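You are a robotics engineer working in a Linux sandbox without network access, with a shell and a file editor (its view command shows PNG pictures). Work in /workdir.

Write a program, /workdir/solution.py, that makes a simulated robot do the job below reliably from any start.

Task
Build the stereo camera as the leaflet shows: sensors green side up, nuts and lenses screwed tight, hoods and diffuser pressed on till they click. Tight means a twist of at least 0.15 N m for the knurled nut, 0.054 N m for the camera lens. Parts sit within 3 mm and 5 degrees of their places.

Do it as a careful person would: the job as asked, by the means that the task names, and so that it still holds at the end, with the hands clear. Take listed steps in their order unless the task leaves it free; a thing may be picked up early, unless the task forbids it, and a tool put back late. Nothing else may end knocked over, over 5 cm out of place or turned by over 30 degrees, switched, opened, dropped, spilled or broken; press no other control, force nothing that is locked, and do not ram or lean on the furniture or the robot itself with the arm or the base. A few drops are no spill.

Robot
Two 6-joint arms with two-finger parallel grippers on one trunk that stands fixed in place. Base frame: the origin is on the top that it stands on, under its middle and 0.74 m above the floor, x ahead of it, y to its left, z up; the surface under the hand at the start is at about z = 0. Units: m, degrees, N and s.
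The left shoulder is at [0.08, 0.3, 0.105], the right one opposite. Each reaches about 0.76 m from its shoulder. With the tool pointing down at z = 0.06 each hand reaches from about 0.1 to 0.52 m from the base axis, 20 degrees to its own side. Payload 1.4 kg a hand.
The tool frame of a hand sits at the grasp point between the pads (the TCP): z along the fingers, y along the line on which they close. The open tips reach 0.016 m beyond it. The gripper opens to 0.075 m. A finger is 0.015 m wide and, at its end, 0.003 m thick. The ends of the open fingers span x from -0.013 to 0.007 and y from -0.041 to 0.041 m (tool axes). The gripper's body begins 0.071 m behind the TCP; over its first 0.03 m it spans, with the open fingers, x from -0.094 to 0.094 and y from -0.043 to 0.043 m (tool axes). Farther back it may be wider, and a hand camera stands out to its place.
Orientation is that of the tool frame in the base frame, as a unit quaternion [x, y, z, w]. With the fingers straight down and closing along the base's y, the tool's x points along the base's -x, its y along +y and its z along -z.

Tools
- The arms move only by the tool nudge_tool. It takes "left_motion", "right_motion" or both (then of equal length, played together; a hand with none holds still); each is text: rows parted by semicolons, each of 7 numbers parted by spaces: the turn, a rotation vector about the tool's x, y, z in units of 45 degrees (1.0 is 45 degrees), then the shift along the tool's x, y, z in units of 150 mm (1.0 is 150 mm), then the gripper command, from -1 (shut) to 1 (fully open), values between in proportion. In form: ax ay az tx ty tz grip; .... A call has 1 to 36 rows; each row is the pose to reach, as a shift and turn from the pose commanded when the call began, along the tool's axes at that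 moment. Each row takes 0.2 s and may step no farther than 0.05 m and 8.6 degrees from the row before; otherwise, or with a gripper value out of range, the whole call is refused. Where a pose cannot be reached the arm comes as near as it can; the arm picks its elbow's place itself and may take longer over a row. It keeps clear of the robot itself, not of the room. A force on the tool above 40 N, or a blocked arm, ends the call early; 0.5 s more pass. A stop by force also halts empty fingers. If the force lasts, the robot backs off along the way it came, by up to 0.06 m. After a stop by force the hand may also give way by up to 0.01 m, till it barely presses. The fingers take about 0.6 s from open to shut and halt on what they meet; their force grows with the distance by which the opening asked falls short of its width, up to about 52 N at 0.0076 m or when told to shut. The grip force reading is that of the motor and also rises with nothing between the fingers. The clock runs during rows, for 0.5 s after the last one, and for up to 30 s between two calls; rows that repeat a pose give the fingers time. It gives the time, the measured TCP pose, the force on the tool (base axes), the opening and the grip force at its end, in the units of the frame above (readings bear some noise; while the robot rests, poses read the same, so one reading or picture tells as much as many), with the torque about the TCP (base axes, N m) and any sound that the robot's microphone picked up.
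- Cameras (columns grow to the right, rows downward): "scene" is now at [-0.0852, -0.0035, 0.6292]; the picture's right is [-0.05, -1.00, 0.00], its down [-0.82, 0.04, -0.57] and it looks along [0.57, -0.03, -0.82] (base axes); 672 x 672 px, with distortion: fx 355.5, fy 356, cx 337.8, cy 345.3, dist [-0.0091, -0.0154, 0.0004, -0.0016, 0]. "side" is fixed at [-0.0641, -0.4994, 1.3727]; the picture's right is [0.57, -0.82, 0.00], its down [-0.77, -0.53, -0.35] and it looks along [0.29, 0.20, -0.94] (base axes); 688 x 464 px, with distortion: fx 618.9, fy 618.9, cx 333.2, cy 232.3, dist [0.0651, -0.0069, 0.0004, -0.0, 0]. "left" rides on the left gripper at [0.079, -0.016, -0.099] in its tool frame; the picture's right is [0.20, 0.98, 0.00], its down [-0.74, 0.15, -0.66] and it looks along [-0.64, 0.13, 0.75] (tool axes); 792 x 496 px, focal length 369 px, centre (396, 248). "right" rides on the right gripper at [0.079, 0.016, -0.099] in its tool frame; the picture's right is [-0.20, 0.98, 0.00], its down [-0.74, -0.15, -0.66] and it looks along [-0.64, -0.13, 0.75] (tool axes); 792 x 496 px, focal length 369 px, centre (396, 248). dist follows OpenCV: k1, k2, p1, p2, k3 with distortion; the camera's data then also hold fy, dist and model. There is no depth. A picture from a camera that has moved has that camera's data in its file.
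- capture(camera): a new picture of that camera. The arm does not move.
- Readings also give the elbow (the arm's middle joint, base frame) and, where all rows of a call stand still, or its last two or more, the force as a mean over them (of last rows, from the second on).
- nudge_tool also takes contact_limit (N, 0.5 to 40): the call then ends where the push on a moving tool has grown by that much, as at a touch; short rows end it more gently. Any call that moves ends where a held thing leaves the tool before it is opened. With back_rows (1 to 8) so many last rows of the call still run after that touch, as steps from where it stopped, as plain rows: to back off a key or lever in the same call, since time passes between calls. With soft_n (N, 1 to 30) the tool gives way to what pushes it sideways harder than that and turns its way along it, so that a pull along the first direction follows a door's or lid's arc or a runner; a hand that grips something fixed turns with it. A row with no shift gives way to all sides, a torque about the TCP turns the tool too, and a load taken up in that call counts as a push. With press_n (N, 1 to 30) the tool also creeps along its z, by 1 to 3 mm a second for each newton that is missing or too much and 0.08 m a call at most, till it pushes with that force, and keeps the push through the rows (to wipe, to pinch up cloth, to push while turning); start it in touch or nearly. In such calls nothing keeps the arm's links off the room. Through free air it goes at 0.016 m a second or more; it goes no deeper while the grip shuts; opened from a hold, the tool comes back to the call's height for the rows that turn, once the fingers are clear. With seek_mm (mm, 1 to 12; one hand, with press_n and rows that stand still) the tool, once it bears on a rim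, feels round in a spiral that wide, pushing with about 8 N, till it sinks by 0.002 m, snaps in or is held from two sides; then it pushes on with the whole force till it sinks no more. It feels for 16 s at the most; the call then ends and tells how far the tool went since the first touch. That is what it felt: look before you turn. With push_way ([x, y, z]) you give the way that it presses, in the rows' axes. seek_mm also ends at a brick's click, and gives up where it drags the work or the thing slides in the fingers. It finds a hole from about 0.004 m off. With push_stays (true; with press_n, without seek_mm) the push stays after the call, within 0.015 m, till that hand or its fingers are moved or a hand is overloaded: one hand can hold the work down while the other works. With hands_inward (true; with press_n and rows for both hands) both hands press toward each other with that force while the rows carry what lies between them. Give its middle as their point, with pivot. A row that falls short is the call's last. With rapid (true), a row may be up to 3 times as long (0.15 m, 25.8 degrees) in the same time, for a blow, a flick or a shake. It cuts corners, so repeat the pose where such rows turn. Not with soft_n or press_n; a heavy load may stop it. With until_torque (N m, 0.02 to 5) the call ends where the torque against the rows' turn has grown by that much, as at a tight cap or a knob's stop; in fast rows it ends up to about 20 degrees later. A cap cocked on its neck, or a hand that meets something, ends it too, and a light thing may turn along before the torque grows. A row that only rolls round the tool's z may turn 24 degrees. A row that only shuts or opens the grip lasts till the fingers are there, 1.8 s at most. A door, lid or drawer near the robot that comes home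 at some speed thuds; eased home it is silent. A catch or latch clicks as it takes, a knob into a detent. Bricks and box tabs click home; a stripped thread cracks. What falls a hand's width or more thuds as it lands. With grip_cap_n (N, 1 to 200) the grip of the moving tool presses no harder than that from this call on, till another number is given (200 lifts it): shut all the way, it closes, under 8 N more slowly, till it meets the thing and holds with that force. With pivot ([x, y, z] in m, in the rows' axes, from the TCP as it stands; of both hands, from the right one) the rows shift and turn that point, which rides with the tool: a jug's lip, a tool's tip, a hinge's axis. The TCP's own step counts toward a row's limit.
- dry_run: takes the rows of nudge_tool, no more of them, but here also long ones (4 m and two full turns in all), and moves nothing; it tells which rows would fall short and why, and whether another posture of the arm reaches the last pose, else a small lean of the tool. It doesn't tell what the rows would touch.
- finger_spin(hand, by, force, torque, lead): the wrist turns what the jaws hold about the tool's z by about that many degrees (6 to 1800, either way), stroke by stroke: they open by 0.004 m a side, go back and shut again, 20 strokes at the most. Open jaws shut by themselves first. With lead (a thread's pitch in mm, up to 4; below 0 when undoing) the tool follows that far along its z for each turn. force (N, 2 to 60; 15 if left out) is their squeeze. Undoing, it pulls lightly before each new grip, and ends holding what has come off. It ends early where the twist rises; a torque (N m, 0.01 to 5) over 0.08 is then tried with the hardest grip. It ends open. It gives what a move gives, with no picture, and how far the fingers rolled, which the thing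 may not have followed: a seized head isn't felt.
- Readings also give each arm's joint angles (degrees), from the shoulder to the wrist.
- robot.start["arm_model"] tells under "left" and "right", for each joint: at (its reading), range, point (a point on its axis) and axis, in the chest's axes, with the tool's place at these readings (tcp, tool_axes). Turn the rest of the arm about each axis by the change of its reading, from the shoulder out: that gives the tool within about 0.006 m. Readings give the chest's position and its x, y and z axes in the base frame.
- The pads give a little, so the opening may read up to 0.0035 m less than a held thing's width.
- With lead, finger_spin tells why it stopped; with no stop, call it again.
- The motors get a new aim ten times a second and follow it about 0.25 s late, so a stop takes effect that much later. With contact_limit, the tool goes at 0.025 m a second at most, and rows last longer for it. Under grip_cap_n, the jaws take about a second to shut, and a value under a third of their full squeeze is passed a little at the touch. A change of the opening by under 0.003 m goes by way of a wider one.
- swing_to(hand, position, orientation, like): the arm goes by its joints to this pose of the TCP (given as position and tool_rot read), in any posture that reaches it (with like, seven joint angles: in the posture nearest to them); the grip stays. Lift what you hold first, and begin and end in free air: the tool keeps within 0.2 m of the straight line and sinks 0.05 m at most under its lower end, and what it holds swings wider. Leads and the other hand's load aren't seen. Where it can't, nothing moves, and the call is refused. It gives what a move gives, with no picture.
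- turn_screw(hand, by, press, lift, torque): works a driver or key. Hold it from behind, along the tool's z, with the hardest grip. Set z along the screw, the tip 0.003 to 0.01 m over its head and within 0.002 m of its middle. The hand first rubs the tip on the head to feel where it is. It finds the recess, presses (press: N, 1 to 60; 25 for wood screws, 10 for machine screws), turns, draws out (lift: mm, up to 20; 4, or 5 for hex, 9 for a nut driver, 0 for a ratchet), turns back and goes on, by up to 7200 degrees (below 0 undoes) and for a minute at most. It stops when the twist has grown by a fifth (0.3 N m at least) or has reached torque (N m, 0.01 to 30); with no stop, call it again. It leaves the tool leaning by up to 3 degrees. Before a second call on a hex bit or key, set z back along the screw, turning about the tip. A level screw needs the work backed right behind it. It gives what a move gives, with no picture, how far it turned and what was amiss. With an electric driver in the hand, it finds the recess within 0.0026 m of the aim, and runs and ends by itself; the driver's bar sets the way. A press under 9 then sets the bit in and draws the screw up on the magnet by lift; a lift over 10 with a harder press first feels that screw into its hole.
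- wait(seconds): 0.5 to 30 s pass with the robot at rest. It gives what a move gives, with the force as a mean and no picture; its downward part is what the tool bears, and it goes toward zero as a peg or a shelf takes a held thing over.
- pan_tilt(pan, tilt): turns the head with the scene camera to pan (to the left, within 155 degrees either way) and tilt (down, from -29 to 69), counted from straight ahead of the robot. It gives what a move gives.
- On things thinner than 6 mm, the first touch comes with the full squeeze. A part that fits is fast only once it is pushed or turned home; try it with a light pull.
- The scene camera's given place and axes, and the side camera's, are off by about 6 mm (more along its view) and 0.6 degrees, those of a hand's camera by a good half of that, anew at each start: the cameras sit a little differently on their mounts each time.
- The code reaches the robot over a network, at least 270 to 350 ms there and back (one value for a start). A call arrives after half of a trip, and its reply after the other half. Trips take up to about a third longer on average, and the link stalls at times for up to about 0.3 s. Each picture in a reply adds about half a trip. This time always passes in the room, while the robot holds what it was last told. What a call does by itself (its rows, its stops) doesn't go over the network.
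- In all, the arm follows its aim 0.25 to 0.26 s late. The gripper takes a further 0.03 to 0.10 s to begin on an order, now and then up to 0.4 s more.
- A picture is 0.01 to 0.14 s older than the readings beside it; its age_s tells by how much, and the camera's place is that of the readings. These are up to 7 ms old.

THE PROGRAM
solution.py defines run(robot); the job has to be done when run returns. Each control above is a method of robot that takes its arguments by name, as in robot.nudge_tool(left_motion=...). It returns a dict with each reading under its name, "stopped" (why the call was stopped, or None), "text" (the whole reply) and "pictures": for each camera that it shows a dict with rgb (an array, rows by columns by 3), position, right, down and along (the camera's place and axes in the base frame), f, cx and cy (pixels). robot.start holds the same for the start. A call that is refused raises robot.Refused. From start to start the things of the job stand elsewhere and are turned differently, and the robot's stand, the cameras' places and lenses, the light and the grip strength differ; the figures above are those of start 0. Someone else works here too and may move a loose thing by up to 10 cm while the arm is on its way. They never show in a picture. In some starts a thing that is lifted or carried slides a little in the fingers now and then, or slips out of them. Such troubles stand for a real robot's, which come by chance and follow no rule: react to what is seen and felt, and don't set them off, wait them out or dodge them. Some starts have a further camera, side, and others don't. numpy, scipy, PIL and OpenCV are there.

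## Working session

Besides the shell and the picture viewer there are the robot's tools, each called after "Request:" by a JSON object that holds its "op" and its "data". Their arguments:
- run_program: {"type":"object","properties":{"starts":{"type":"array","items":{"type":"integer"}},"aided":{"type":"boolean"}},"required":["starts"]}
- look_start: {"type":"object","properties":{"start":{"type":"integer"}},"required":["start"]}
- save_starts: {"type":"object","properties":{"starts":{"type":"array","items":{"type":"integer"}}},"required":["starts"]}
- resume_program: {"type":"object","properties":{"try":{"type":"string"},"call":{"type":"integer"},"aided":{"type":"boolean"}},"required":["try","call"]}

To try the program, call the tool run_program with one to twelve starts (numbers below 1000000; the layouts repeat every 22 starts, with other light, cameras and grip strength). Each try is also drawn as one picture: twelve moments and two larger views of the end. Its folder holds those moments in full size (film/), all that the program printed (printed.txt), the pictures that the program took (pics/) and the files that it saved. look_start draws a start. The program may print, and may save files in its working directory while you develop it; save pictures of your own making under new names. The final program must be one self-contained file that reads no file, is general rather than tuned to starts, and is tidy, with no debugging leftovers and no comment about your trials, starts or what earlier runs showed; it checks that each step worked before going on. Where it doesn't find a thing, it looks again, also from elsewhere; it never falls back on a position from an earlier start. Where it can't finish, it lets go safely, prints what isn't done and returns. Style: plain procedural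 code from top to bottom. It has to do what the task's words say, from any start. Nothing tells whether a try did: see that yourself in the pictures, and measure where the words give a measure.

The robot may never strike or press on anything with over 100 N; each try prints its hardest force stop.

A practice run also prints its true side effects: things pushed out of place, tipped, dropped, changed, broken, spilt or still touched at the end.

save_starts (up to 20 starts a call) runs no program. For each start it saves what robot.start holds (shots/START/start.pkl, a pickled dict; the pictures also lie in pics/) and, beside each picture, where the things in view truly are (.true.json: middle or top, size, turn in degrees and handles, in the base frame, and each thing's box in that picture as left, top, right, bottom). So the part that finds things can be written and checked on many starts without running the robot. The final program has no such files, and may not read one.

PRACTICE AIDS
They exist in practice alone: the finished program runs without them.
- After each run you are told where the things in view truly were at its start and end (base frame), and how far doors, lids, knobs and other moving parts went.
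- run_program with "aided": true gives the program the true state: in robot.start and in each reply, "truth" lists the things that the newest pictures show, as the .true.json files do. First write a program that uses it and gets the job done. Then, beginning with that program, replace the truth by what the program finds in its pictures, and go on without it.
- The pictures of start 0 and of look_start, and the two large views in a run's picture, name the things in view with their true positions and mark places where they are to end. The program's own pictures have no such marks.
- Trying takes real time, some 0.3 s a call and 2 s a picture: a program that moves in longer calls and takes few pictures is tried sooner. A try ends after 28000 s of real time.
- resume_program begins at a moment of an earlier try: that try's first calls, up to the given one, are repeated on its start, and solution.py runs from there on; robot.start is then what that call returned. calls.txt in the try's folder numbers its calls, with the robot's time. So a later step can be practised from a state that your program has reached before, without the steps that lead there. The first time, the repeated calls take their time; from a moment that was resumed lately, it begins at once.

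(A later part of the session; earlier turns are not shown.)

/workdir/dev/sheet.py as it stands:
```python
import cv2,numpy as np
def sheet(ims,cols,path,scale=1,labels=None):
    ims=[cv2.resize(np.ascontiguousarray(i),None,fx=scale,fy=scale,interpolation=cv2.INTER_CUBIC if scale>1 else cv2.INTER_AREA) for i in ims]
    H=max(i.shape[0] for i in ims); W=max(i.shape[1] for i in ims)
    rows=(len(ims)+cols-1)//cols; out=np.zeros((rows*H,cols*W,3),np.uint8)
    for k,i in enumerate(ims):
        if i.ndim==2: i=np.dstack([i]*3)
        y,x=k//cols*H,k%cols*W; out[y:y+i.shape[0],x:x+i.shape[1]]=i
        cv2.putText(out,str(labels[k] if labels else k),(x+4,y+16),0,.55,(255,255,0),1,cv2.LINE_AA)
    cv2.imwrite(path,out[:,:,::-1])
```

```bash
cd /workdir && for s in 0 1 2 4 5 6 7 8 9 10 11 13; do echo "--- $s"; grep -h -E "SETBACK|Traceback|Error|Not done|built|!!" runs/025_start$s/out.txt | cut -c1-210 | head -24; done
```

```text
--- 0
[111 225s]    !! nudge_tool stopped in row 16 (right hand): the held thing left the tool; the commanded pose is now the measured one {}
[112 226s] SETBACK the part left the fingers ['insert', 'line_up', 'go_over', 'travel', 'play']
[169 346s] SETBACK no free way was found ['build_in', 'pick', 'approach', 'search', 'travel']
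[214 445s] SETBACK no free way was found ['build_in', 'pick', 'approach', 'search', 'travel']
[259 545s] SETBACK no free way was found ['build_in', 'pick', 'approach', 'search', 'travel']
[304 642s] SETBACK no free way was found ['build_in', 'pick', 'approach', 'search', 'travel']
[349 743s] SETBACK no free way was found ['build_in', 'pick', 'approach', 'search', 'travel']
Not done: sensor board, light filter, light filter, lens holder, lens holder, projector, spacer, spacer, front plate, nut, nut, lens, lens, hood, hood, diffuser
--- 1
[88 180s] SETBACK the sensor board or its place is out of reach ['run', 'build_in', 'pick', 'approach', 'plan_pick']
[97 192s] SETBACK the sensor board or its place is out of reach ['run', 'build_in', 'pick', 'approach', 'plan_pick']
[103 210s] SETBACK the sensor board or its place is out of reach ['run', 'build_in', 'pick', 'approach', 'plan_pick']
[109 227s] SETBACK the sensor board or its place is out of reach ['run', 'build_in', 'pick', 'approach', 'plan_pick']
[115 245s] SETBACK the sensor board or its place is out of reach ['run', 'build_in', 'pick', 'approach', 'plan_pick']
[121 263s] SETBACK the sensor board or its place is out of reach ['run', 'build_in', 'pick', 'approach', 'plan_pick']
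Not done: sensor board, light filter, light filter, lens holder, lens holder, projector, spacer, spacer, front plate, nut, nut, lens, lens, hood, hood, diffuser
--- 2
[438 801s]    !! nudge_tool stopped in row 13 (left hand): the torque grew by the amount asked; the commanded pose is now the measured one {}
[463 838s]    !! nudge_tool stopped in row 1 (left hand): the held thing left the tool; the commanded pose is now the measured one {}
[464 839s] SETBACK the part left the fingers ['build_in', 'pick', 'rise', 'follow', 'play']
[489 889s]    !! nudge_tool stopped in row 36 (left hand): the held thing left the tool; the commanded pose is now the measured one {}
[490 890s] SETBACK the part left the fingers ['build_in', 'set_down', 'go_over', 'travel', 'play']
[716 1334s]    !! nudge_tool stopped in row 31 (left hand): the torque grew by the amount asked; the commanded pose is now the measured one {}
[724 1347s]    !! nudge_tool stopped in row 2 (left hand): the torque grew by the amount asked; the commanded pose is now the measured one {}
[822 1552s]    !! nudge_tool stopped in row 14 (left hand): the torque grew by the amount asked; the commanded pose is now the measured one {}
[916 1744s]    !! nudge_tool stopped in row 12 (left hand): the torque grew by the amount asked; the commanded pose is now the measured one {}
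[939 1778s]    !! nudge_tool stopped in row 5 (left hand): the held thing left the tool; the commanded pose is now the measured one {}
[940 1780s] SETBACK the part left the fingers ['build_in', 'pick', 'rise', 'follow', 'play']
[972 1836s]    !! nudge_tool None {'heard': 'snap'}
Traceback (most recent call last):
ValueError: cannot convert float NaN to integer
--- 4
[320 594s] SETBACK the spacer did not go in ['run', 'main', 'run', 'build_in', 'insert']
[342 630s] SETBACK the work is not where it was ['run', 'build_in', 'insert', 'held_in_seat', 'find_work']
[362 664s] SETBACK the work is not where it was ['run', 'build_in', 'insert', 'held_in_seat', 'find_work']
[479 853s] SETBACK the work is not where it was ['build_in', 'insert', 'line_up', 'measure', 'find_work']
Traceback (most recent call last):
IndexError: list index out of range
--- 5
[92 190s]    !! nudge_tool stopped in row 5 (left hand): the force on the tool passed its limit at 40 N (the readings are from after the  {}
[92 190s] SETBACK the arm was stopped on its way ['build_in', 'pick', 'approach', 'go_over', 'travel']
[149 336s] SETBACK no sensor board was where it seemed to be ['main', 'run', 'build_in', 'pick', 'approach']
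[169 374s]    !! nudge_tool None {'left hand out of reach, approached as far as the arm can': "row 2 (row 2: the arm would meet the robot's body; short by 0.019 m and 4.0 degrees)"}
[170 375s]    !! nudge_tool None {'left hand out of reach, approached as far as the arm can': "row 1 (row 1: the arm would meet the robot's body; short by 0.031 m and 7.0 degrees)"}
[171 376s]    !! nudge_tool stopped in row 1 (left hand): the force on the tool passed its limit at 40 N (the readings are from after the  {}
[172 377s] SETBACK the fingers did not shut on the sensor board as they should ['run', 'main', 'run', 'build_in', 'pick']
[238 501s] SETBACK no light filter was where it seemed to be ['main', 'run', 'build_in', 'pick', 'approach']
[356 744s] SETBACK no light filter was where it seemed to be ['main', 'run', 'build_in', 'pick', 'approach']
[374 778s]    !! nudge_tool None {'left hand out of reach, approached as far as the arm can': "row 1 (row 1: the arm would meet the robot's body; short by 0.017 m and 4.0 degrees)"}
[375 778s]    !! nudge_tool None {'left hand out of reach, approached as far as the arm can': "row 1 (row 1: the arm would meet the robot's body; short by 0.026 m and 6.0 degrees)"}
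[376 780s]    !! nudge_tool None {'left hand out of reach, approached as far as the arm can': "row 1 (row 1: the arm would meet the robot's body; short by 0.03 m and 7.0 degrees)"}
[378 782s] SETBACK the fingers did not shut on the light filter as they should ['run', 'main', 'run', 'build_in', 'pick']
[409 797s] SETBACK no free way was found ['build_in', 'pick', 'approach', 'go_over', 'travel']
[420 820s] SETBACK no free way was found ['build_in', 'pick', 'approach', 'go_over', 'travel']
[446 835s] SETBACK no free way was found ['build_in', 'pick', 'approach', 'go_over', 'travel']
Not done: light filter, light filter, lens holder, lens holder, projector, spacer, spacer, front plate, nut, nut, lens, lens, hood, hood, diffuser
--- 6
[171 323s] SETBACK the fingers did not shut on the light filter as they should ['run', 'main', 'run', 'build_in', 'pick']
[203 343s] SETBACK no free way was found ['build_in', 'pick', 'approach', 'go_over', 'travel']
[214 385s]    !! nudge_tool None {'left hand out of reach, approached as far as the arm can': 'row 2 (row 2: the arm would meet the other arm; short by 0.01 m and 0.0 degrees)'}
[214 385s] SETBACK the arm was stopped on its way ['make_way', 'tuck', 'travel', 'rise', 'follow']
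[215 386s]    !! nudge_tool None {'left hand out of reach, approached as far as the arm can': 'row 1 (row 1: the arm would meet the other arm; short by 0.01 m and 0.0 degrees)'}
[215 386s] SETBACK the arm was stopped on its way ['recover', 'tuck', 'travel', 'rise', 'follow']
[216 387s]    !! nudge_tool None {'left hand out of reach, approached as far as the arm can': 'row 1 (row 1: the arm would meet the other arm; short by 0.01 m and 0.0 degrees)'}
[216 387s] SETBACK the arm was stopped on its way ['recover', 'tuck', 'travel', 'rise', 'follow']
[217 388s]    !! nudge_tool None {'left hand out of reach, approached as far as the arm can': 'row 1 (row 1: the arm would meet the other arm; short by 0.01 m and 0.0 degrees)'}
[217 388s] SETBACK the arm was stopped on its way ['recover', 'tuck', 'travel', 'rise', 'follow']
[218 389s]    !! nudge_tool None {'left hand out of reach, approached as far as the arm can': 'row 1 (row 1: the arm would meet the other arm; short by 0.01 m and 0.0 degrees)'}
[218 389s] SETBACK the arm was stopped on its way ['stand_down', 'tuck', 'travel', 'rise', 'follow']
Not done: light filter, lens holder, lens holder, projector, spacer, spacer, front plate, nut, nut, lens, lens, hood, hood, diffuser
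--- 7
[87 210s] SETBACK the work is not where it was ['run', 'build_in', 'insert', 'held_in_seat', 'find_work']
[108 255s] SETBACK the work is not where it was ['run', 'build_in', 'insert', 'held_in_seat', 'find_work']
[518 970s]    !! nudge_tool stopped in row 31 (right hand): the torque grew by the amount asked; the commanded pose is now the measured on {}
[528 986s]    !! nudge_tool stopped in row 2 (right hand): the torque grew by the amount asked; the commanded pose is now the measured one {}
[642 1214s]    !! nudge_tool stopped in row 31 (right hand): the torque grew by the amount asked; the commanded pose is now the measured on {}
[652 1230s]    !! nudge_tool stopped in row 2 (right hand): the torque grew by the amount asked; the commanded pose is now the measured one {}
[744 1422s]    !! nudge_tool stopped in row 31 (right hand): the torque grew by the amount asked; the commanded pose is now the measured on {}
[817 1577s]    !! nudge_tool stopped in row 30 (right hand): the torque grew by the amount asked; the commanded pose is now the measured on {}
[848 1624s]    !! nudge_tool None {'heard': 'snap'}
[877 1666s]    !! nudge_tool None {'heard': 'snap'}
[916 1738s]    !! nudge_tool None {'heard': 'snap'}
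The camera is built.
--- 8
[94 183s] SETBACK no free way was found ['build_in', 'pick', 'approach', 'go_over', 'travel']
[129 253s] SETBACK the work is not where it was ['run', 'build_in', 'insert', 'held_in_seat', 'find_work']
[151 291s] SETBACK the work is not where it was ['run', 'build_in', 'insert', 'held_in_seat', 'find_work']
[175 334s] SETBACK the work is not where it was ['run', 'build_in', 'insert', 'held_in_seat', 'find_work']
[199 377s] SETBACK the work is not where it was ['run', 'build_in', 'insert', 'held_in_seat', 'find_work']
[223 420s] SETBACK the work is not where it was ['run', 'build_in', 'insert', 'held_in_seat', 'find_work']
Not done: sensor board, light filter, light filter, lens holder, lens holder, projector, spacer, spacer, front plate, nut, nut, lens, lens, hood, hood, diffuser
--- 9
[24 56s]    !! nudge_tool stopped in row 5 (left hand): the arm was blocked (forearm on something outside); the commanded pose is now th {'the left forearm leant on something, up to 67 N': '', 'hardest press of
[24 56s] SETBACK the arm was stopped on its way ['main', 'run', 'survey', 'calibrate_arm', 'travel']
[27 63s]    !! nudge_tool None {'hardest press of base, trunk or arm so far': '36 N'}
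[30 70s]    !! nudge_tool stopped in row 8 (left hand): the arm was blocked (forearm on something outside); the commanded pose is now th {'the left forearm leant on something, up to 42 N': '', 'hardest press of
[30 70s] SETBACK the arm was stopped on its way ['main', 'run', 'survey', 'calibrate_arm', 'travel']
[33 76s]    !! nudge_tool None {'hardest press of base, trunk or arm so far': '36 N'}
[36 84s]    !! nudge_tool stopped in row 26 (left hand): the arm was blocked (forearm on something outside); the commanded pose is now t {'the left forearm leant on something, up to 21 N': '', 'hardest press of
[36 84s] SETBACK the arm was stopped on its way ['run', 'survey', 'calibrate_arm', 'tuck', 'travel']
[37 86s]    !! pan_tilt None {'hardest press of base, trunk or arm so far': '36 N'}
[39 88s]    !! pan_tilt None {'hardest press of base, trunk or arm so far': '36 N'}
[41 91s]    !! pan_tilt None {'hardest press of base, trunk or arm so far': '36 N'}
[43 109s]    !! nudge_tool None {'the left forearm leant on something, up to 12 N': '', 'hardest press of base, trunk or arm so far': '36 N'}
[45 112s]    !! nudge_tool None {'hardest press of base, trunk or arm so far': '36 N'}
[46 114s]    !! pan_tilt None {'hardest press of base, trunk or arm so far': '36 N'}
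[48 116s]    !! pan_tilt None {'hardest press of base, trunk or arm so far': '36 N'}
[50 120s]    !! pan_tilt None {'hardest press of base, trunk or arm so far': '36 N'}
[52 134s]    !! nudge_tool None {'hardest press of base, trunk or arm so far': '36 N'}
[55 139s]    !! nudge_tool None {'hardest press of base, trunk or arm so far': '36 N'}
[58 146s]    !! nudge_tool None {'hardest press of base, trunk or arm so far': '36 N'}
[61 151s]    !! nudge_tool None {'hardest press of base, trunk or arm so far': '36 N'}
[64 158s]    !! nudge_tool None {'hardest press of base, trunk or arm so far': '36 N'}
[67 164s]    !! nudge_tool None {'hardest press of base, trunk or arm so far': '36 N'}
[70 170s]    !! nudge_tool None {'hardest press of base, trunk or arm so far': '36 N'}
[71 171s]    !! nudge_tool None {'hardest press of base, trunk or arm so far': '36 N'}
--- 10
[441 786s]    !! nudge_tool stopped in row 31 (right hand): the torque grew by the amount asked; the commanded pose is now the measured on {}
[450 800s]    !! nudge_tool stopped in row 2 (right hand): the torque grew by the amount asked; the commanded pose is now the measured one {}
[483 843s] SETBACK the work is not where it was ['build_in', 'insert', 'line_up', 'measure', 'find_work']
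[578 1043s]    !! nudge_tool stopped in row 31 (right hand): the torque grew by the amount asked; the commanded pose is now the measured on {}
[587 1057s]    !! nudge_tool stopped in row 2 (right hand): the torque grew by the amount asked; the commanded pose is now the measured one {}
[605 1083s]    !! nudge_tool stopped in row 2 (right hand): the torque grew by the amount asked; the commanded pose is now the measured one {}
[709 1290s]    !! nudge_tool stopped in row 30 (right hand): the torque grew by the amount asked; the commanded pose is now the measured on {}
[782 1443s]    !! nudge_tool stopped in row 31 (right hand): the torque grew by the amount asked; the commanded pose is now the measured on {}
[792 1459s]    !! nudge_tool stopped in row 3 (right hand): the torque grew by the amount asked; the commanded pose is now the measured one {}
[821 1507s]    !! nudge_tool None {'heard': 'snap'}
[853 1556s]    !! nudge_tool None {'heard': 'snap'}
[857 1560s] SETBACK the work is not where it was ['main', 'run', 'build_in', 'seen_in_seat', 'find_work']
[889 1604s]    !! nudge_tool None {'heard': 'snap'}
The camera is built.
--- 11
[74 165s]    !! nudge_tool stopped in row 20 (left hand): the held thing left the tool; the commanded pose is now the measured one {}
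[75 166s] SETBACK the part left the fingers ['insert', 'line_up', 'go_over', 'travel', 'play']
[203 423s] SETBACK no sensor board was found ['run', 'build_in', 'pick', 'approach', 'search']
[295 620s] SETBACK no sensor board was found ['run', 'build_in', 'pick', 'approach', 'search']
[387 814s] SETBACK no sensor board was found ['run', 'build_in', 'pick', 'approach', 'search']
[479 1014s] SETBACK no sensor board was found ['run', 'build_in', 'pick', 'approach', 'search']
[571 1202s] SETBACK no sensor board was found ['run', 'build_in', 'pick', 'approach', 'search']
[663 1405s] SETBACK no sensor board was found ['run', 'build_in', 'pick', 'approach', 'search']
Not done: sensor board, light filter, light filter, lens holder, lens holder, projector, spacer, spacer, front plate, nut, nut, lens, lens, hood, hood, diffuser
--- 13
[149 278s] SETBACK the fingers did not shut on the light filter as they should ['run', 'main', 'run', 'build_in', 'pick']
[486 857s]    !! nudge_tool stopped in row 26 (left hand): the torque grew by the amount asked; the commanded pose is now the measured one {}
[584 1046s]    !! nudge_tool stopped in row 18 (left hand): the torque grew by the amount asked; the commanded pose is now the measured one {}
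[696 1275s]    !! nudge_tool stopped in row 3 (left hand): the torque grew by the amount asked; the commanded pose is now the measured one {}
[769 1433s] SETBACK the lens did not go in ['run', 'main', 'run', 'build_in', 'insert']
[825 1569s] SETBACK the lens did not go in ['run', 'main', 'run', 'build_in', 'insert']
[884 1709s] SETBACK the lens did not go in ['run', 'main', 'run', 'build_in', 'insert']
[944 1851s] SETBACK the lens did not go in ['run', 'main', 'run', 'build_in', 'insert']
[1000 1987s] SETBACK the lens did not go in ['run', 'main', 'run', 'build_in', 'insert']
[1061 2130s] SETBACK the lens did not go in ['run', 'main', 'run', 'build_in', 'insert']
Not done: lens, hood, hood, diffuser
```

```bash
cd /workdir && cut -c1-230 runs/025_start0/out.txt | sed -n 1,75p
```

```text
[6 7s] round nut72:2 boar69:2 diff65@409,-395 hold71:2 proj66:3 boar71:1 nut63:3 lens61:4 spac67:2 hold64:2 hood47@720,-272 filt58:1 filt57:2 spac47:3 hood39:4 plat76:2 plat74:2 leaflet (491.0 92.0) 43
[16 33s] round nut72:3 boar69:2 diff66@409,-395 hold72:2 proj67:3 boar71:2 nut64:3 lens61:4 spac67:3 hold65:2 hood51@720,-272 filt58:2 filt57:3 spac50:3 hood53:4 plat77:2 plat76:2 lens49:4 leaflet (505.0 87.0) 44
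[21 50s]  observe left True 5 of 18
[25 59s]  observe left True 12 of 20
[28 64s]  observe left True 9 of 20
[31 71s]  observe left True 11 of 20
[34 80s]  observe left True 8 of 20
[36 88s] calibrated left (1.3 0.1 -0.1 3.3 -0.6 -1.9 0.0 0.1 0.2 0.4) (13.6 1.3 -0.8) mount (0.3 -0.2 0.9) misfit (0.3 0.9 6.2)
[41 95s]  observe right True 10 of 20
[44 103s]  observe right True 9 of 20
[47 108s]  observe right True 9 of 20
[50 115s]  observe right True 10 of 20
[53 124s]  observe right True 5 of 20
[55 128s] calibrated right (0.5 -1.1 0.2 -1.1 -0.0 -4.4 0.1 0.1 0.6 -0.2) (3.5 0.1 2.5) mount (-6.2 -2.8 1.0) misfit (0.4 1.0 6.0)
[61 136s] round nut82:6 boar69:4 diff77@412,-388 hold87:1 proj69:5 boar76:3 nut64:6 lens62:7 hold87:3 hood87@722,-261 filt70:3 filt77:3 hood92:7 plat84:5 plat87:4 spac85:5 spac87:3 spac84:6 nut42@355,255 lens70:9 leaflet (503.0 95
[61 136s] ===== sensor board -60 cpu59 20:27 191MB
[61 136s]  plan left pitch 0 q6 -9 w36 cost 0.7 True (330.2 177.9 17.0) trust 0.69
[64 151s]  observe left True 2 of 20
[64 151s]  plan left pitch 0 q6 -10 w36 cost 0.1 True (330.4 178.3 17.0) trust 0.80
[76 169s]  picked open 35.4 su 0.94 (-0.1 -0.1 0.6 -0.1 -0.3 -0.1)
[80 174s]   load (0.1 0.1 -0.3 0.1 -0.3 0.1) su 0.94
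[80 174s]   work (-0.6 -0.2 1.4 0.3 0.3 0.1) su 0.78
[82 175s]   load (0.0 0.0 -0.0 0.1 -0.2 0.1) su 0.96
[82 175s]   work (-0.6 0.2 -0.1 -0.1 0.2 -0.0) su 0.79
[86 182s]   lined (0.4 1.9 22.9 0.2 -0.2 0.2) F(0.2 -1.5 -1.3) cmd (-1.7 -0.8 0.4)
[87 185s]   lower 13.0 (0.4 0.4 14.1 0.2 -0.2 0.1) F(0.1 -0.6 -0.5)
[88 187s]   lower -6.0 (0.9 0.7 -2.4 0.3 -0.4 0.1) F(0.9 -0.2 3.1)
[89 187s]   load (-0.0 -0.0 0.0 -0.2 0.0 0.2) su 0.94
[89 187s]   held True (-0.1 -0.4 -1.7) along 1.3 across 1.2
[92 191s]   seen z -0.92 su 0.99
[92 191s] ===== sensor board 60 cpu61 20:28 191MB
[92 191s]  plan right pitch 0 q6 48 w36 cost 1.2 True (195.0 -145.1 17.0) trust 0.76
[97 203s]  observe right True 5 of 19
[97 203s]  plan right pitch 0 q6 48 w36 cost 0.3 True (194.8 -145.2 17.0) trust 0.82
[109 220s]  picked open 35.4 su 0.92 (-0.8 0.1 0.2 0.0 -0.3 -0.3)
[111 225s]    !! nudge_tool stopped in row 16 (right hand): the held thing left the tool; the commanded pose is now the measured one {}
[112 226s] SETBACK the part left the fingers ['insert', 'line_up', 'go_over', 'travel', 'play']
Setback: the part left the fingers
[122 240s] round nut82:6 diff77@412,-388 hold87:1 proj69:5 nut65:6 lens62:7 hold87:3 hood87@722,-261 filt70:3 filt77:3 hood92:7 plat84:5 plat88:4 spac85:5 spac87:3 spac84:5 nut42@354,254 lens70:9 leaflet (503.0 95.0) 45
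[122 240s] ===== sensor board 60 cpu72 20:29 202MB
[122 240s]  search sensor board
[128 257s] round nut82:6 diff77@412,-388 hold87:1 proj69:5 nut65:6 lens62:7 hold87:3 hood87@722,-261 filt70:3 filt77:3 hood92:7 plat84:5 plat88:4 spac85:5 spac87:3 spac84:5 nut42@354,254 lens70:9 leaflet (503.0 95.0) 45
[138 281s] round nut82:6 diff77@412,-388 hold87:1 proj69:5 nut65:6 lens62:7 hold87:3 hood87@722,-261 filt70:3 filt77:3 hood92:7 plat84:5 plat88:4 spac85:5 spac87:3 spac84:5 nut42@355,254 lens70:9 leaflet (503.0 95.0) 45
[148 302s] round nut82:6 diff77@412,-388 hold87:1 proj69:5 nut65:6 lens62:7 hold87:3 hood87@722,-261 filt70:3 filt77:3 hood92:7 plat84:5 plat88:4 spac85:5 spac87:3 spac84:6 nut42@355,254 lens70:9 leaflet (503.0 95.0) 45
[152 315s]  observe left True 0 of 18
[157 328s]  observe left True 7 of 18
[160 333s]  observe left True 4 of 18
[163 339s]  observe left True 1 of 18
[169 346s]  observe right True 4 of 18
[169 346s] SETBACK no free way was found ['build_in', 'pick', 'approach', 'search', 'travel']
Setback: no free way was found
[177 359s] round nut85:7 diff89@413,-387 hold87:2 proj70:6 nut65:7 lens72:8 hold87:3 hood87@722,-260 filt70:4 filt77:4 hood92:7 plat84:5 plat88:5 spac85:6 spac87:3 spac84:6 nut42@354,255 lens80:10 leaflet (503.0 95.0) 45
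[177 359s] ===== sensor board 60 cpu109 20:32 207MB
[177 359s]  search sensor board
[183 374s] round nut85:7 diff89@413,-387 hold87:2 proj70:6 nut65:7 lens72:8 hold87:3 hood87@722,-260 filt70:4 filt77:4 hood92:7 plat84:5 plat88:5 spac85:6 spac87:3 spac84:6 nut42@354,255 lens80:10 leaflet (503.0 95.0) 45
[193 396s] round nut85:7 diff89@413,-387 hold87:2 proj70:6 nut65:7 lens72:8 hold87:3 hood87@722,-260 filt70:4 filt77:4 hood92:7 plat84:5 plat88:5 spac85:6 spac87:3 spac84:6 nut42@354,255 lens80:10 leaflet (503.0 95.0) 45
[203 415s] round nut85:7 diff89@413,-387 hold87:2 proj70:6 nut65:7 lens72:8 hold87:3 hood87@722,-260 filt70:4 filt77:4 hood92:8 plat84:5 plat88:5 spac85:6 spac87:3 spac84:6 nut42@354,255 lens80:10 leaflet (503.0 95.0) 45
[207 426s]  observe left True 0 of 18
[210 430s]  observe left True 3 of 18
[214 445s]  observe left True 0 of 18
[214 445s] SETBACK no free way was found ['build_in', 'pick', 'approach', 'search', 'travel']
Setback: no free way was found
[222 460s] round nut85:7 diff89@413,-387 hold87:2 proj70:6 nut83:7 lens72:8 hold87:3 hood87@722,-261 filt70:4 filt77:4 hood92:7 plat84:5 plat88:5 spac85:6 spac87:3 spac84:6 nut42@354,255 lens80:10 leaflet (503.0 95.0) 45
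[222 460s] ===== sensor board 60 cpu141 20:34 210MB
[222 460s]  search sensor board
[228 475s] round nut85:7 diff89@413,-387 hold87:2 proj70:6 nut83:7 lens72:8 hold87:3 hood87@722,-261 filt70:4 filt77:4 hood92:7 plat84:5 plat88:5 spac85:6 spac87:3 spac84:6 nut42@354,255 lens80:10 leaflet (503.0 95.0) 45
[238 497s] round nut85:7 diff89@413,-387 hold87:2 proj70:6 nut83:7 lens72:8 hold87:3 hood87@722,-261 filt70:4 filt77:4 hood92:8 plat84:5 plat88:5 spac85:6 spac87:3 spac84:6 nut42@354,255 lens80:10 leaflet (503.0 95.0) 45
[248 516s] round nut85:7 diff89@413,-387 hold87:2 proj70:6 nut83:7 lens72:8 hold87:3 hood87@722,-261 filt70:4 filt77:4 hood92:8 plat84:5 plat88:5 spac85:6 spac87:3 spac84:6 nut42@354,255 lens80:10 leaflet (503.0 95.0) 45
[252 526s]  observe left True 0 of 18
[255 530s]  observe left True 3 of 18
[259 545s]  observe left True 0 of 18
[259 545s] SETBACK no free way was found ['build_in', 'pick', 'approach', 'search', 'travel']
Setback: no free way was found
[267 560s] round nut85:7 diff89@413,-387 hold87:2 proj70:6 nut83:7 hold87:3 hood87@722,-261 filt70:4 filt77:4 hood92:7 plat84:5 plat88:5 spac85:6 spac87:3 spac84:6 nut42@355,255 lens80:10 lens59:8 leaflet (503.0 95.0) 45
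[267 560s] ===== sensor board 60 cpu170 20:36 214MB
```

View /workdir/runs/025_start0/film.png

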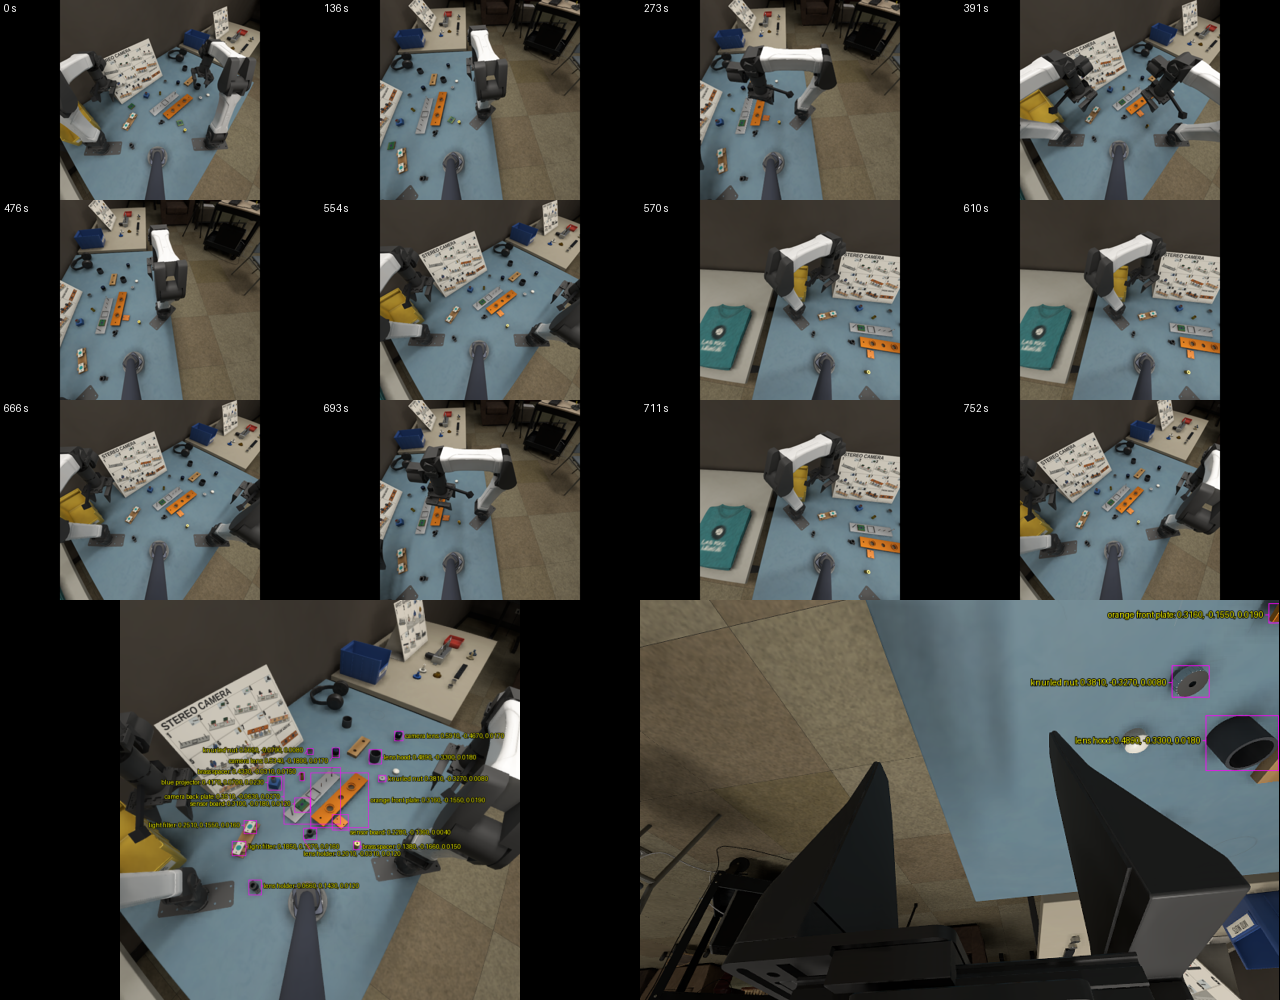

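```bash
cd /workdir && grep -v -E "observe" runs/025_start5/out.txt | cut -c1-260 | sed -n 1,50p
```

```text
[6 7s] round nut74:3 boar73:4 boar78:3 diff62@686,-178 nut65:3 hood73@160,-203 proj60:5 hold69:2 hold59:3 lens44:5 filt57:4 filt58:4 lens49:4 spac57:4 spac51:5 plat76:3 plat74:2 leaflet (569.0 3.0) 44
[17 31s] round nut74:3 boar73:3 boar78:3 diff62@686,-178 nut66:3 hood73@160,-203 proj63:4 hold69:2 hold59:2 lens49:4 filt57:4 filt58:4 lens49:4 spac57:4 spac52:5 plat76:3 plat76:2 hood51:6 leaflet (567.0 8.0) 44
[36 83s] calibrated left (-0.0 0.1 -0.8 2.3 2.2 -3.7 0.1 0.1 0.1 0.3) (5.6 -1.3 -3.1) mount (4.9 0.6 0.4) misfit (0.3 1.0 2.5)
[55 125s] calibrated right (0.6 -0.3 0.8 -3.4 0.1 0.3 0.1 -0.1 0.8 1.5) (-7.1 4.3 2.1) mount (1.5 -0.0 4.9) misfit (0.4 1.3 3.2)
[61 132s] round nut87:8 boar74:7 boar78:6 diff80@685,-168 nut83:9 hood90@161,-199 proj80:9 hold86:5 hold82:7 lens60:12 filt60:7 filt67:7 lens63:7 spac84:7 spac81:8 plat86:8 plat88:6 hood80:11 leaflet (562.0 18.0) 44
[61 132s] ===== sensor board -60 cpu54 20:27 192MB
[61 132s]  plan right pitch 0 q6 -54 w36 cost 0.9 True (186.8 -34.3 17.0) trust 0.78
[64 148s]  plan right pitch 0 q6 -53 w36 cost 0.4 True (186.7 -34.4 17.0) trust 0.81
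[75 165s]  picked open 35.3 su 0.91 (0.3 0.1 0.1 0.0 -0.2 0.1)
[79 170s]   load (0.1 -0.0 -0.2 0.2 0.1 -0.1) su 0.89
[79 170s]   work (0.9 -0.2 0.4 -0.0 -0.1 0.0) su 0.87
[81 172s]   load (-0.3 0.1 0.3 0.1 0.1 0.3) su 0.94
[81 172s]   work (-0.0 -0.1 -0.3 0.0 -0.0 0.1) su 0.83
[82 174s]   lined (-0.1 0.4 23.7 -0.0 -0.1 0.1) F(0.8 0.5 0.2) cmd (-0.1 -0.4 -1.2)
[83 176s]   lower 13.0 (-0.5 0.4 14.3 0.0 0.1 -0.0) F(-0.7 -0.3 -0.3)
[84 179s]   lower -6.0 (-1.1 -0.1 0.3 0.0 0.1 -0.0) F(-0.2 0.0 4.2)
[85 179s]   load (0.5 -0.1 -0.5 -0.1 -0.3 -0.2) su 0.92
[85 179s]   held True (-0.4 0.3 -0.5) along 0.2 across 0.7
[88 182s]   seen z 0.39 su 0.99
[88 182s] ===== sensor board 60 cpu57 20:28 192MB
[88 182s]  plan left pitch 0 q6 43 w36 cost 5.4 False (202.6 259.3 17.0) trust 0.74
[92 190s]    !! nudge_tool stopped in row 5 (left hand): the force on the tool passed its limit at 40 N (the readings are from after the  {}
[92 190s] SETBACK the arm was stopped on its way ['build_in', 'pick', 'approach', 'go_over', 'travel']
Setback: the arm was stopped on its way
[102 201s] round nut87:8 boar74:6 diff80@685,-168 nut83:9 hood90@162,-199 proj80:9 hold86:5 hold82:7 lens60:12 filt60:7 filt67:7 lens63:8 spac84:7 spac81:8 plat86:8 plat88:6 hood80:11 leaflet (562.0 18.0) 44
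[102 201s] ===== sensor board 60 cpu66 20:28 202MB
[102 201s]  plan left pitch 0 q6 -27 w40 cost 5.8 False (202.6 259.3 17.0) trust 0.74
[105 214s]  search sensor board
[113 226s] round nut87:8 diff80@685,-168 nut83:9 hood90@162,-199 proj80:9 hold86:4 hold82:7 lens60:12 filt60:7 filt67:7 lens63:8 spac84:7 spac81:8 plat86:8 plat88:6 hood80:11 boar69:14 leaflet (562.0 18.0) 44
[113 226s]  plan left pitch 0 q6 -99 w36 cost 6.4 False (197.9 240.8 17.0) trust 0.69
[116 242s]  search sensor board
[124 257s] round nut87:8 diff80@685,-168 nut83:9 hood90@162,-199 proj80:9 hold86:5 hold82:7 lens60:12 filt60:7 filt67:7 lens63:8 spac84:7 spac81:8 plat86:8 plat88:6 hood80:11 boar68:14 leaflet (562.0 18.0) 44
[124 257s]  plan left pitch 0 q6 -100 w36 cost 6.4 False (197.9 241.0 17.0) trust 0.68
[127 273s]  search sensor board
[135 288s] round nut87:8 diff80@685,-168 nut83:9 hood90@162,-199 proj80:9 hold86:5 hold82:7 lens60:12 filt60:7 filt67:7 lens63:8 spac84:7 spac81:8 plat86:8 plat88:7 hood80:11 boar69:14 leaflet (562.0 18.0) 44
[135 288s]  plan left pitch 0 q6 -100 w36 cost 6.4 False (197.8 240.9 17.0) trust 0.69
[138 304s]  search sensor board
[146 319s] round nut87:8 diff80@685,-168 nut83:9 hood90@162,-199 proj80:9 hold86:5 hold82:7 lens60:12 filt60:7 filt67:7 lens63:8 spac84:7 spac81:8 plat86:8 plat88:7 hood80:11 boar68:14 nut36@419,152 leaflet (562.0 18.0) 44
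[146 319s]  plan left pitch 0 q6 -100 w36 cost 6.4 False (197.9 240.9 17.0) trust 0.68
[149 336s] SETBACK no sensor board was where it seemed to be ['main', 'run', 'build_in', 'pick', 'approach']
Setback: no sensor board was where it seemed to be
[159 352s] round nut87:8 diff80@686,-168 nut83:9 hood90@162,-199 proj80:9 hold86:5 hold82:7 lens60:12 filt60:7 filt67:7 lens63:8 spac84:7 spac81:8 plat86:8 plat88:7 hood80:11 nut36@419,152 boar69:14 leaflet (562.0 18.0) 44
[159 352s] ===== sensor board 60 cpu115 20:32 220MB
[159 352s]  plan left pitch 12 q6 60 w36 cost 6.5 False (196.2 239.7 17.7) trust 0.69
[162 363s]  plan left pitch 12 q6 60 w36 cost 6.2 False (196.0 240.1 17.7) trust 0.69
[169 374s]    !! nudge_tool None {'left hand out of reach, approached as far as the arm can': "row 2 (row 2: the arm would meet the robot's body; short by 0.019 m and 4.0 degrees)"}
[170 375s]    !! nudge_tool None {'left hand out of reach, approached as far as the arm can': "row 1 (row 1: the arm would meet the robot's body; short by 0.031 m and 7.0 degrees)"}
[171 376s]    !! nudge_tool stopped in row 1 (left hand): the force on the tool passed its limit at 40 N (the readings are from after the  {}
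[172 377s] SETBACK the fingers did not shut on the sensor board as they should ['run', 'main', 'run', 'build_in', 'pick']
Setback: the fingers did not shut on the sensor board as they should
```

View /workdir/runs/025_start5/film.png

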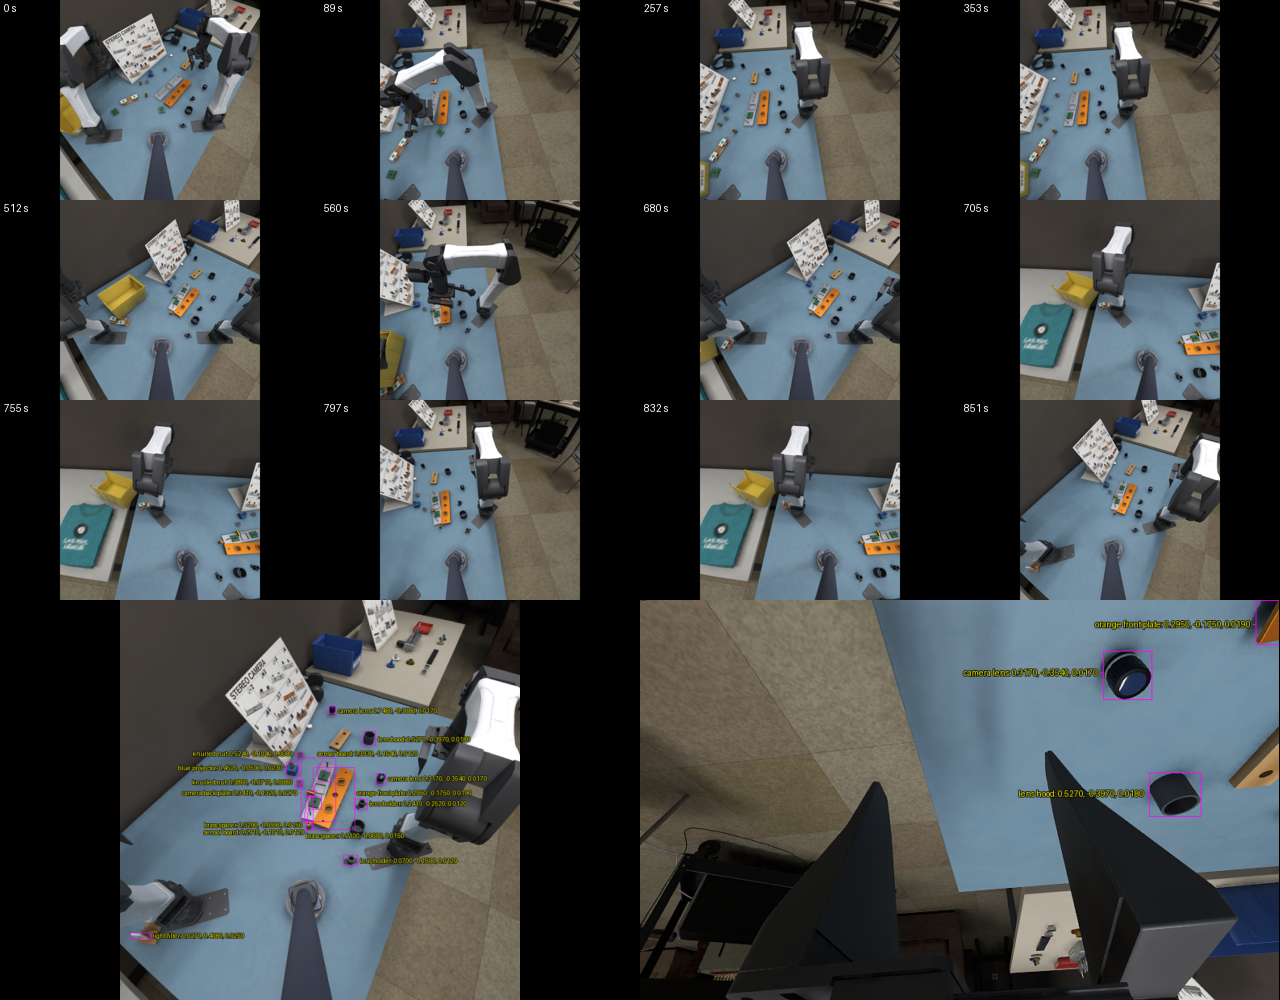

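```bash
cd /workdir && cat dev/off.py dev/t_f.py dev/dv.py; ls runs/025_start5 | head -30; ls runs/025_start5/pics | head -8; head -5 runs/025_start5/calls.txt | cut -c1-250
```

```text
"""offline helpers"""
from dv import *
import json,glob
from sheet import sheet
class Fake:
    def __init__(s,start): s.start=start
    def capture(s,camera): return {'pictures':s.start['pictures']}
def start_world(n):
    d=pickle.load(open(f'/workdir/shots/{n}/start.pkl','rb')); w=new_world(Fake(d)); return w
def truths(n):
    out={}
    for f in glob.glob(f'/workdir/shots/{n}/pics/*.true.json'):
        for t in json.load(open(f))['things']: out[(t['name'],tuple(t['centre']))]=t
    return list(out.values())
class FileBot:
    def __init__(s,png): s.png=png
    def capture(s,camera):
        d=json.load(open(s.png[:-4]+'.json')); d['rgb']=cv2.imread(s.png)[:,:,::-1].copy(); return {'pictures':{camera:d}}
def file_view(w,png,opening=None):
    name=png[:-4].split('_')[-1]; w.robot=FileBot(png); o=w.head if name=='scene' else w.arms[name]
    if opening is not None: o.opening=opening
    return look(w,o)
class Ideal(Fake):
    def __init__(s,start):
        s.start=start; s.r={k:v for k,v in start.items() if k!='pictures'}; s.r['stopped']=None; s.rows=0
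    def pan_tilt(s,**k): return s.r
    def nudge_tool(s,**k):
        h='left' if 'left_motion' in k else 'right'; rows=np.array([list(map(float,r.split())) for r in k[h+'_motion'].split(';')]); s.rows+=len(rows)
        T=frame(Rotation.from_quat(s.r[h+'_tool_rot']).as_matrix(),1000*np.array(s.r[h+'_position']))@twist(np.r_[rows[-1,3:6]*150,rows[-1,:3]*45*DEG])
        s.r[h+'_tool_rot']=Rotation.from_matrix(T[:3,:3]).as_quat(); s.r[h+'_position']=T[:3,3]/1000; s.r[h+'_opening']=(rows[-1,6]+1)*.0375; return s.r
def draw_map(w,space=None,extra=()):
    space=space or obstacles(w); im=np.zeros((*w.bare.shape,3),np.uint8); im[w.table]=40; im[w.seen&~w.bare&w.table]=(120,120,0); im[w.bare]=(70,110,140); im[space.tight>0]=(255,255,255); im[space.tight>=140]=(255,0,0)
    P=np.c_[map_points(np.ones_like(w.bare),1),np.full(w.bare.size,20),np.ones(w.bare.size)]
    for f in w.solids: im[((P@f.T).max(1)<0).reshape(w.bare.shape)]//=np.uint8([1,3,1]); im[((P@f.T).max(1)<0).reshape(w.bare.shape),2]=200
    im=np.ascontiguousarray(im.transpose(1,0,2)[::-1,::-1]); return im[30:620,100:850]
import wrap
def run_view(run,n,ckpt=None):
    """the view taken at call n of a run, with the last checkpoint's world"""
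    d=f'/workdir/runs/{run}'; cks=sorted(int(f.split('/w')[-1].split('.')[0]) for f in glob.glob(d+'/w*.gz'))
    w=wrap.restore(f'{d}/w{ckpt or max([c for c in cks if c<=n] or cks[:1])}.pkl.gz',None)
    caps=[json.loads(l) for l in open(d+'/caps.txt')]; fs=sorted(glob.glob(d+'/pics/*.png'),key=lambda f:int(os.path.basename(f).split('_')[0]))[-len(caps):]
    i=max(j for j,c in enumerate(caps) if c[0]<=n); c=caps[i]; assert c[1] in fs[i],(c,fs[i])
    return w,file_view(w,fs[i],None if c[1]=='scene' else 1000*(c[2 if c[1]=='left' else 3] or .036))
import os
def fits_of(run):
    out=[]; f=open(f'/workdir/runs/{run}/fits.pkl','rb')
    while True:
        try: out.append(pickle.load(f))
        except Exception: return out
def pic_file(run,n,cache={}):
    if run not in cache:
        d=f'/workdir/runs/{run}'; caps=[json.loads(l) for l in open(d+'/caps.txt')]
        fs=sorted(glob.glob(d+'/pics/*.png'),key=lambda f:int(os.path.basename(f).split('_')[0]))[-len(caps):]
        cache[run]={c[0]:f for c,f in zip(caps,fs)}
    return cache[run][n]
def fit_view(run,f):
    png=pic_file(run,f['n']); d=json.load(open(png[:-4]+'.json')); rgb=cv2.imread(png)[:,:,::-1].copy()
    v=Record(rgb=rgb,f=d['f'],centre=np.array([d['cx'],d['cy']])-.5,smooth=cv2.GaussianBlur(np.sqrt(rgb.astype(np.float32)+8)*16,(0,0),.7),tool=f['tool'],opening=f['opening'])
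    place_camera(v,f['pose']); v.covered=gripper_mask(v,v.tool,v.opening); return v
from off import *
ims=[]; F={}
for a in sys.argv[2:]:
    if '_' in a: run=a; F=fits_of(run); continue
    fs=[f for f in F if f['n']==int(a)]
    if not fs: ims.append(cv2.resize(cv2.imread(pic_file(run,int(a)))[:,:,::-1],None,fx=2,fy=2)[200:800,400:1200]); continue
    v=fit_view(run,fs[0]); best={}
    for f in fs:
        k=len(f['shape']),f['shape'][0].a
        if f['su']>best.get(k,{'su':0})['su']: best[k]=f
    print(a,[(f['caller'],round(f['su'],2)) for f in best.values()])
    overlay(v,[(f['shape'],f['T']) for f in best.values()],'/tmp/o'); im=cv2.imread('/tmp/o.png')[:,:,::-1]; ims.append(im if sys.argv[1]=='full' else im[200:800,400:1200])
sheet(ims,2,'../view/c.png',.55 if sys.argv[1]=='full' else 1)
"""development helpers"""
import sys,pickle,copy,time,numpy as np,cv2
import core
from core import *
np.set_printoptions(precision=2,suppress=True,linewidth=190)
NAMES={'camera back plate':'back plate','sensor board':'sensor board','light filter':'light filter','lens holder':'lens holder','brass spacer':'spacer','blue projector':'projector','orange front plate':'front plate','knurled nut':'nut','camera lens':'lens','lens hood':'hood','white diffuser':'diffuser'}
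class Rec:
    def __init__(s,robot): s.r=robot; s.start=robot.start; s.Refused=robot.Refused; s.last=robot.start; s.truth=robot.start.get('truth'); s.n=0; s.log=[]; s.t=robot.start.get('time',0)
    def __getattr__(s,k):
        f=getattr(s.r,k)
        def g(**kw):
            r=f(**kw); s.n+=1; s.last=r; s.t=r.get('time',s.t)
            if r.get('truth'): s.truth=r['truth']
            s.log.append((k,kw,dict(r)))
            extra={a:b for a,b in r.items() if a not in s.start and a not in('taken','stops so far') and 'allow a turn' not in a and a not in('truth','pictures') and 'mean force' not in a}
            if r.get('stopped') or extra: print('   !!',s.n,k,r.get('stopped'),{a:b for a,b in extra.items() if not a.startswith('stop')})
            return r
        return g
def tofile(): sys.stdout=open('out.txt','w',buffering=1)
def tlist(t): return t['things'] if isinstance(t,dict) else t
def tpose(t):
    k=KINDS[NAMES[t['name']]]; return k,pose(t['centre'][0]*1000,t['centre'][1]*1000,k.rest,t['yaw']*DEG)
def merge_truth(w,tr):
    for t in tlist(tr):
        if t['name'] not in NAMES: continue
        k,T=tpose(t)
        if not any(h.kind.name==k.name and length((h.spot.pose-T)[:2,3])<20 for h in w.things): w.things.append(Record(kind=k,spot=Record(pose=T),true=T))
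def v6(T): v=untwist(T); return np.r_[v[:3],v[3:]/DEG]
def overlay(view,items,name,z=2,crop=None):
    im=cv2.resize(view.rgb,None,fx=z,fy=z,interpolation=cv2.INTER_CUBIC)
    for i,(shape,T) in enumerate(items):
        for x,y in visible_edges(view,shape,T,items[:i]+items[i+1:])[1]: cv2.circle(im,(int((x+.5)*z),int((y+.5)*z)),1,[(255,0,255),(0,255,0),(255,255,0)][i%3],-1)
    if crop: im=im[crop[1]*z:crop[3]*z,crop[0]*z:crop[2]*z]
    cv2.imwrite(name+'.png',im[:,:,::-1])
def save(w,name):
    r=w.robot; w.robot=None; pickle.dump(w,open(name,'wb')); w.robot=r
def load(name,robot):
    w=pickle.load(open(name,'rb')); w.robot=robot; return w
def goj(w,a,T,**kw):
    q=joints_for(a.hand,reading_for(a,T)); assert slack(q)>0,(q/DEG)
    return play(w,a,by_joints(a.hand,joints_for(a.hand,a.command),q),**kw)
def refit(w,v,search=12):
    out=[]
    for h in sorted(w.things,key=lambda h:'plate' not in h.kind.name):
        if h.spot is None: continue
        px,d=project(v,h.spot.pose[None,:3,3]); big='plate' in h.kind.name
        if not big and (not in_picture(v,px)[0] or d[0]>450): continue
        if len(visible_edges(v,h.kind.shape,h.spot.pose)[0])<(100 if big else 15): continue
        sig=(10,10,5,2*DEG,2*DEG,4*DEG) if big else (10,10,1,.5*DEG,.5*DEG,4*DEG if h.kind.period else 1e-3)
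        T,su,_=fit_shape(v,h.kind.shape,h.spot.pose,sig,search=search*(2 if big else 1),reaches=(8,6,4,3,2,2,1.5) if big else (4,3,2,1.5))
        out.append(f'{h.kind.name[:6]} {su:.2f}')
        if su>0.5:
            add_sighting(w,v,h,T)
            if big: calibrate(w); refresh(v)
    if w.sightings: m=calibrate(w); refresh(v); print('  refit',out,'misfit',np.percentile(m,[50,90,100]))
calls.txt
caps.txt
film
film.png
fits.pkl
out.txt
pics
printed.txt
solution.py
w102.pkl.gz
w149.pkl.gz
w159.pkl.gz
w172.pkl.gz
w182.pkl.gz
w222.pkl.gz
w238.pkl.gz
w248.pkl.gz
w356.pkl.gz
w365.pkl.gz
w378.pkl.gz
w388.pkl.gz
w409.pkl.gz
w416.pkl.gz
w420.pkl.gz
w426.pkl.gz
w61.pkl.gz
w88.pkl.gz
w92.pkl.gz
000_left.json
000_left.png
000_right.json
000_right.png
000_scene.json
000_scene.png
000_side.json
000_side.png
1 1.3 s pan_tilt
2 1.6 s capture
3 3.7 s pan_tilt
4 4.0 s capture
5 6.7 s pan_tilt
```

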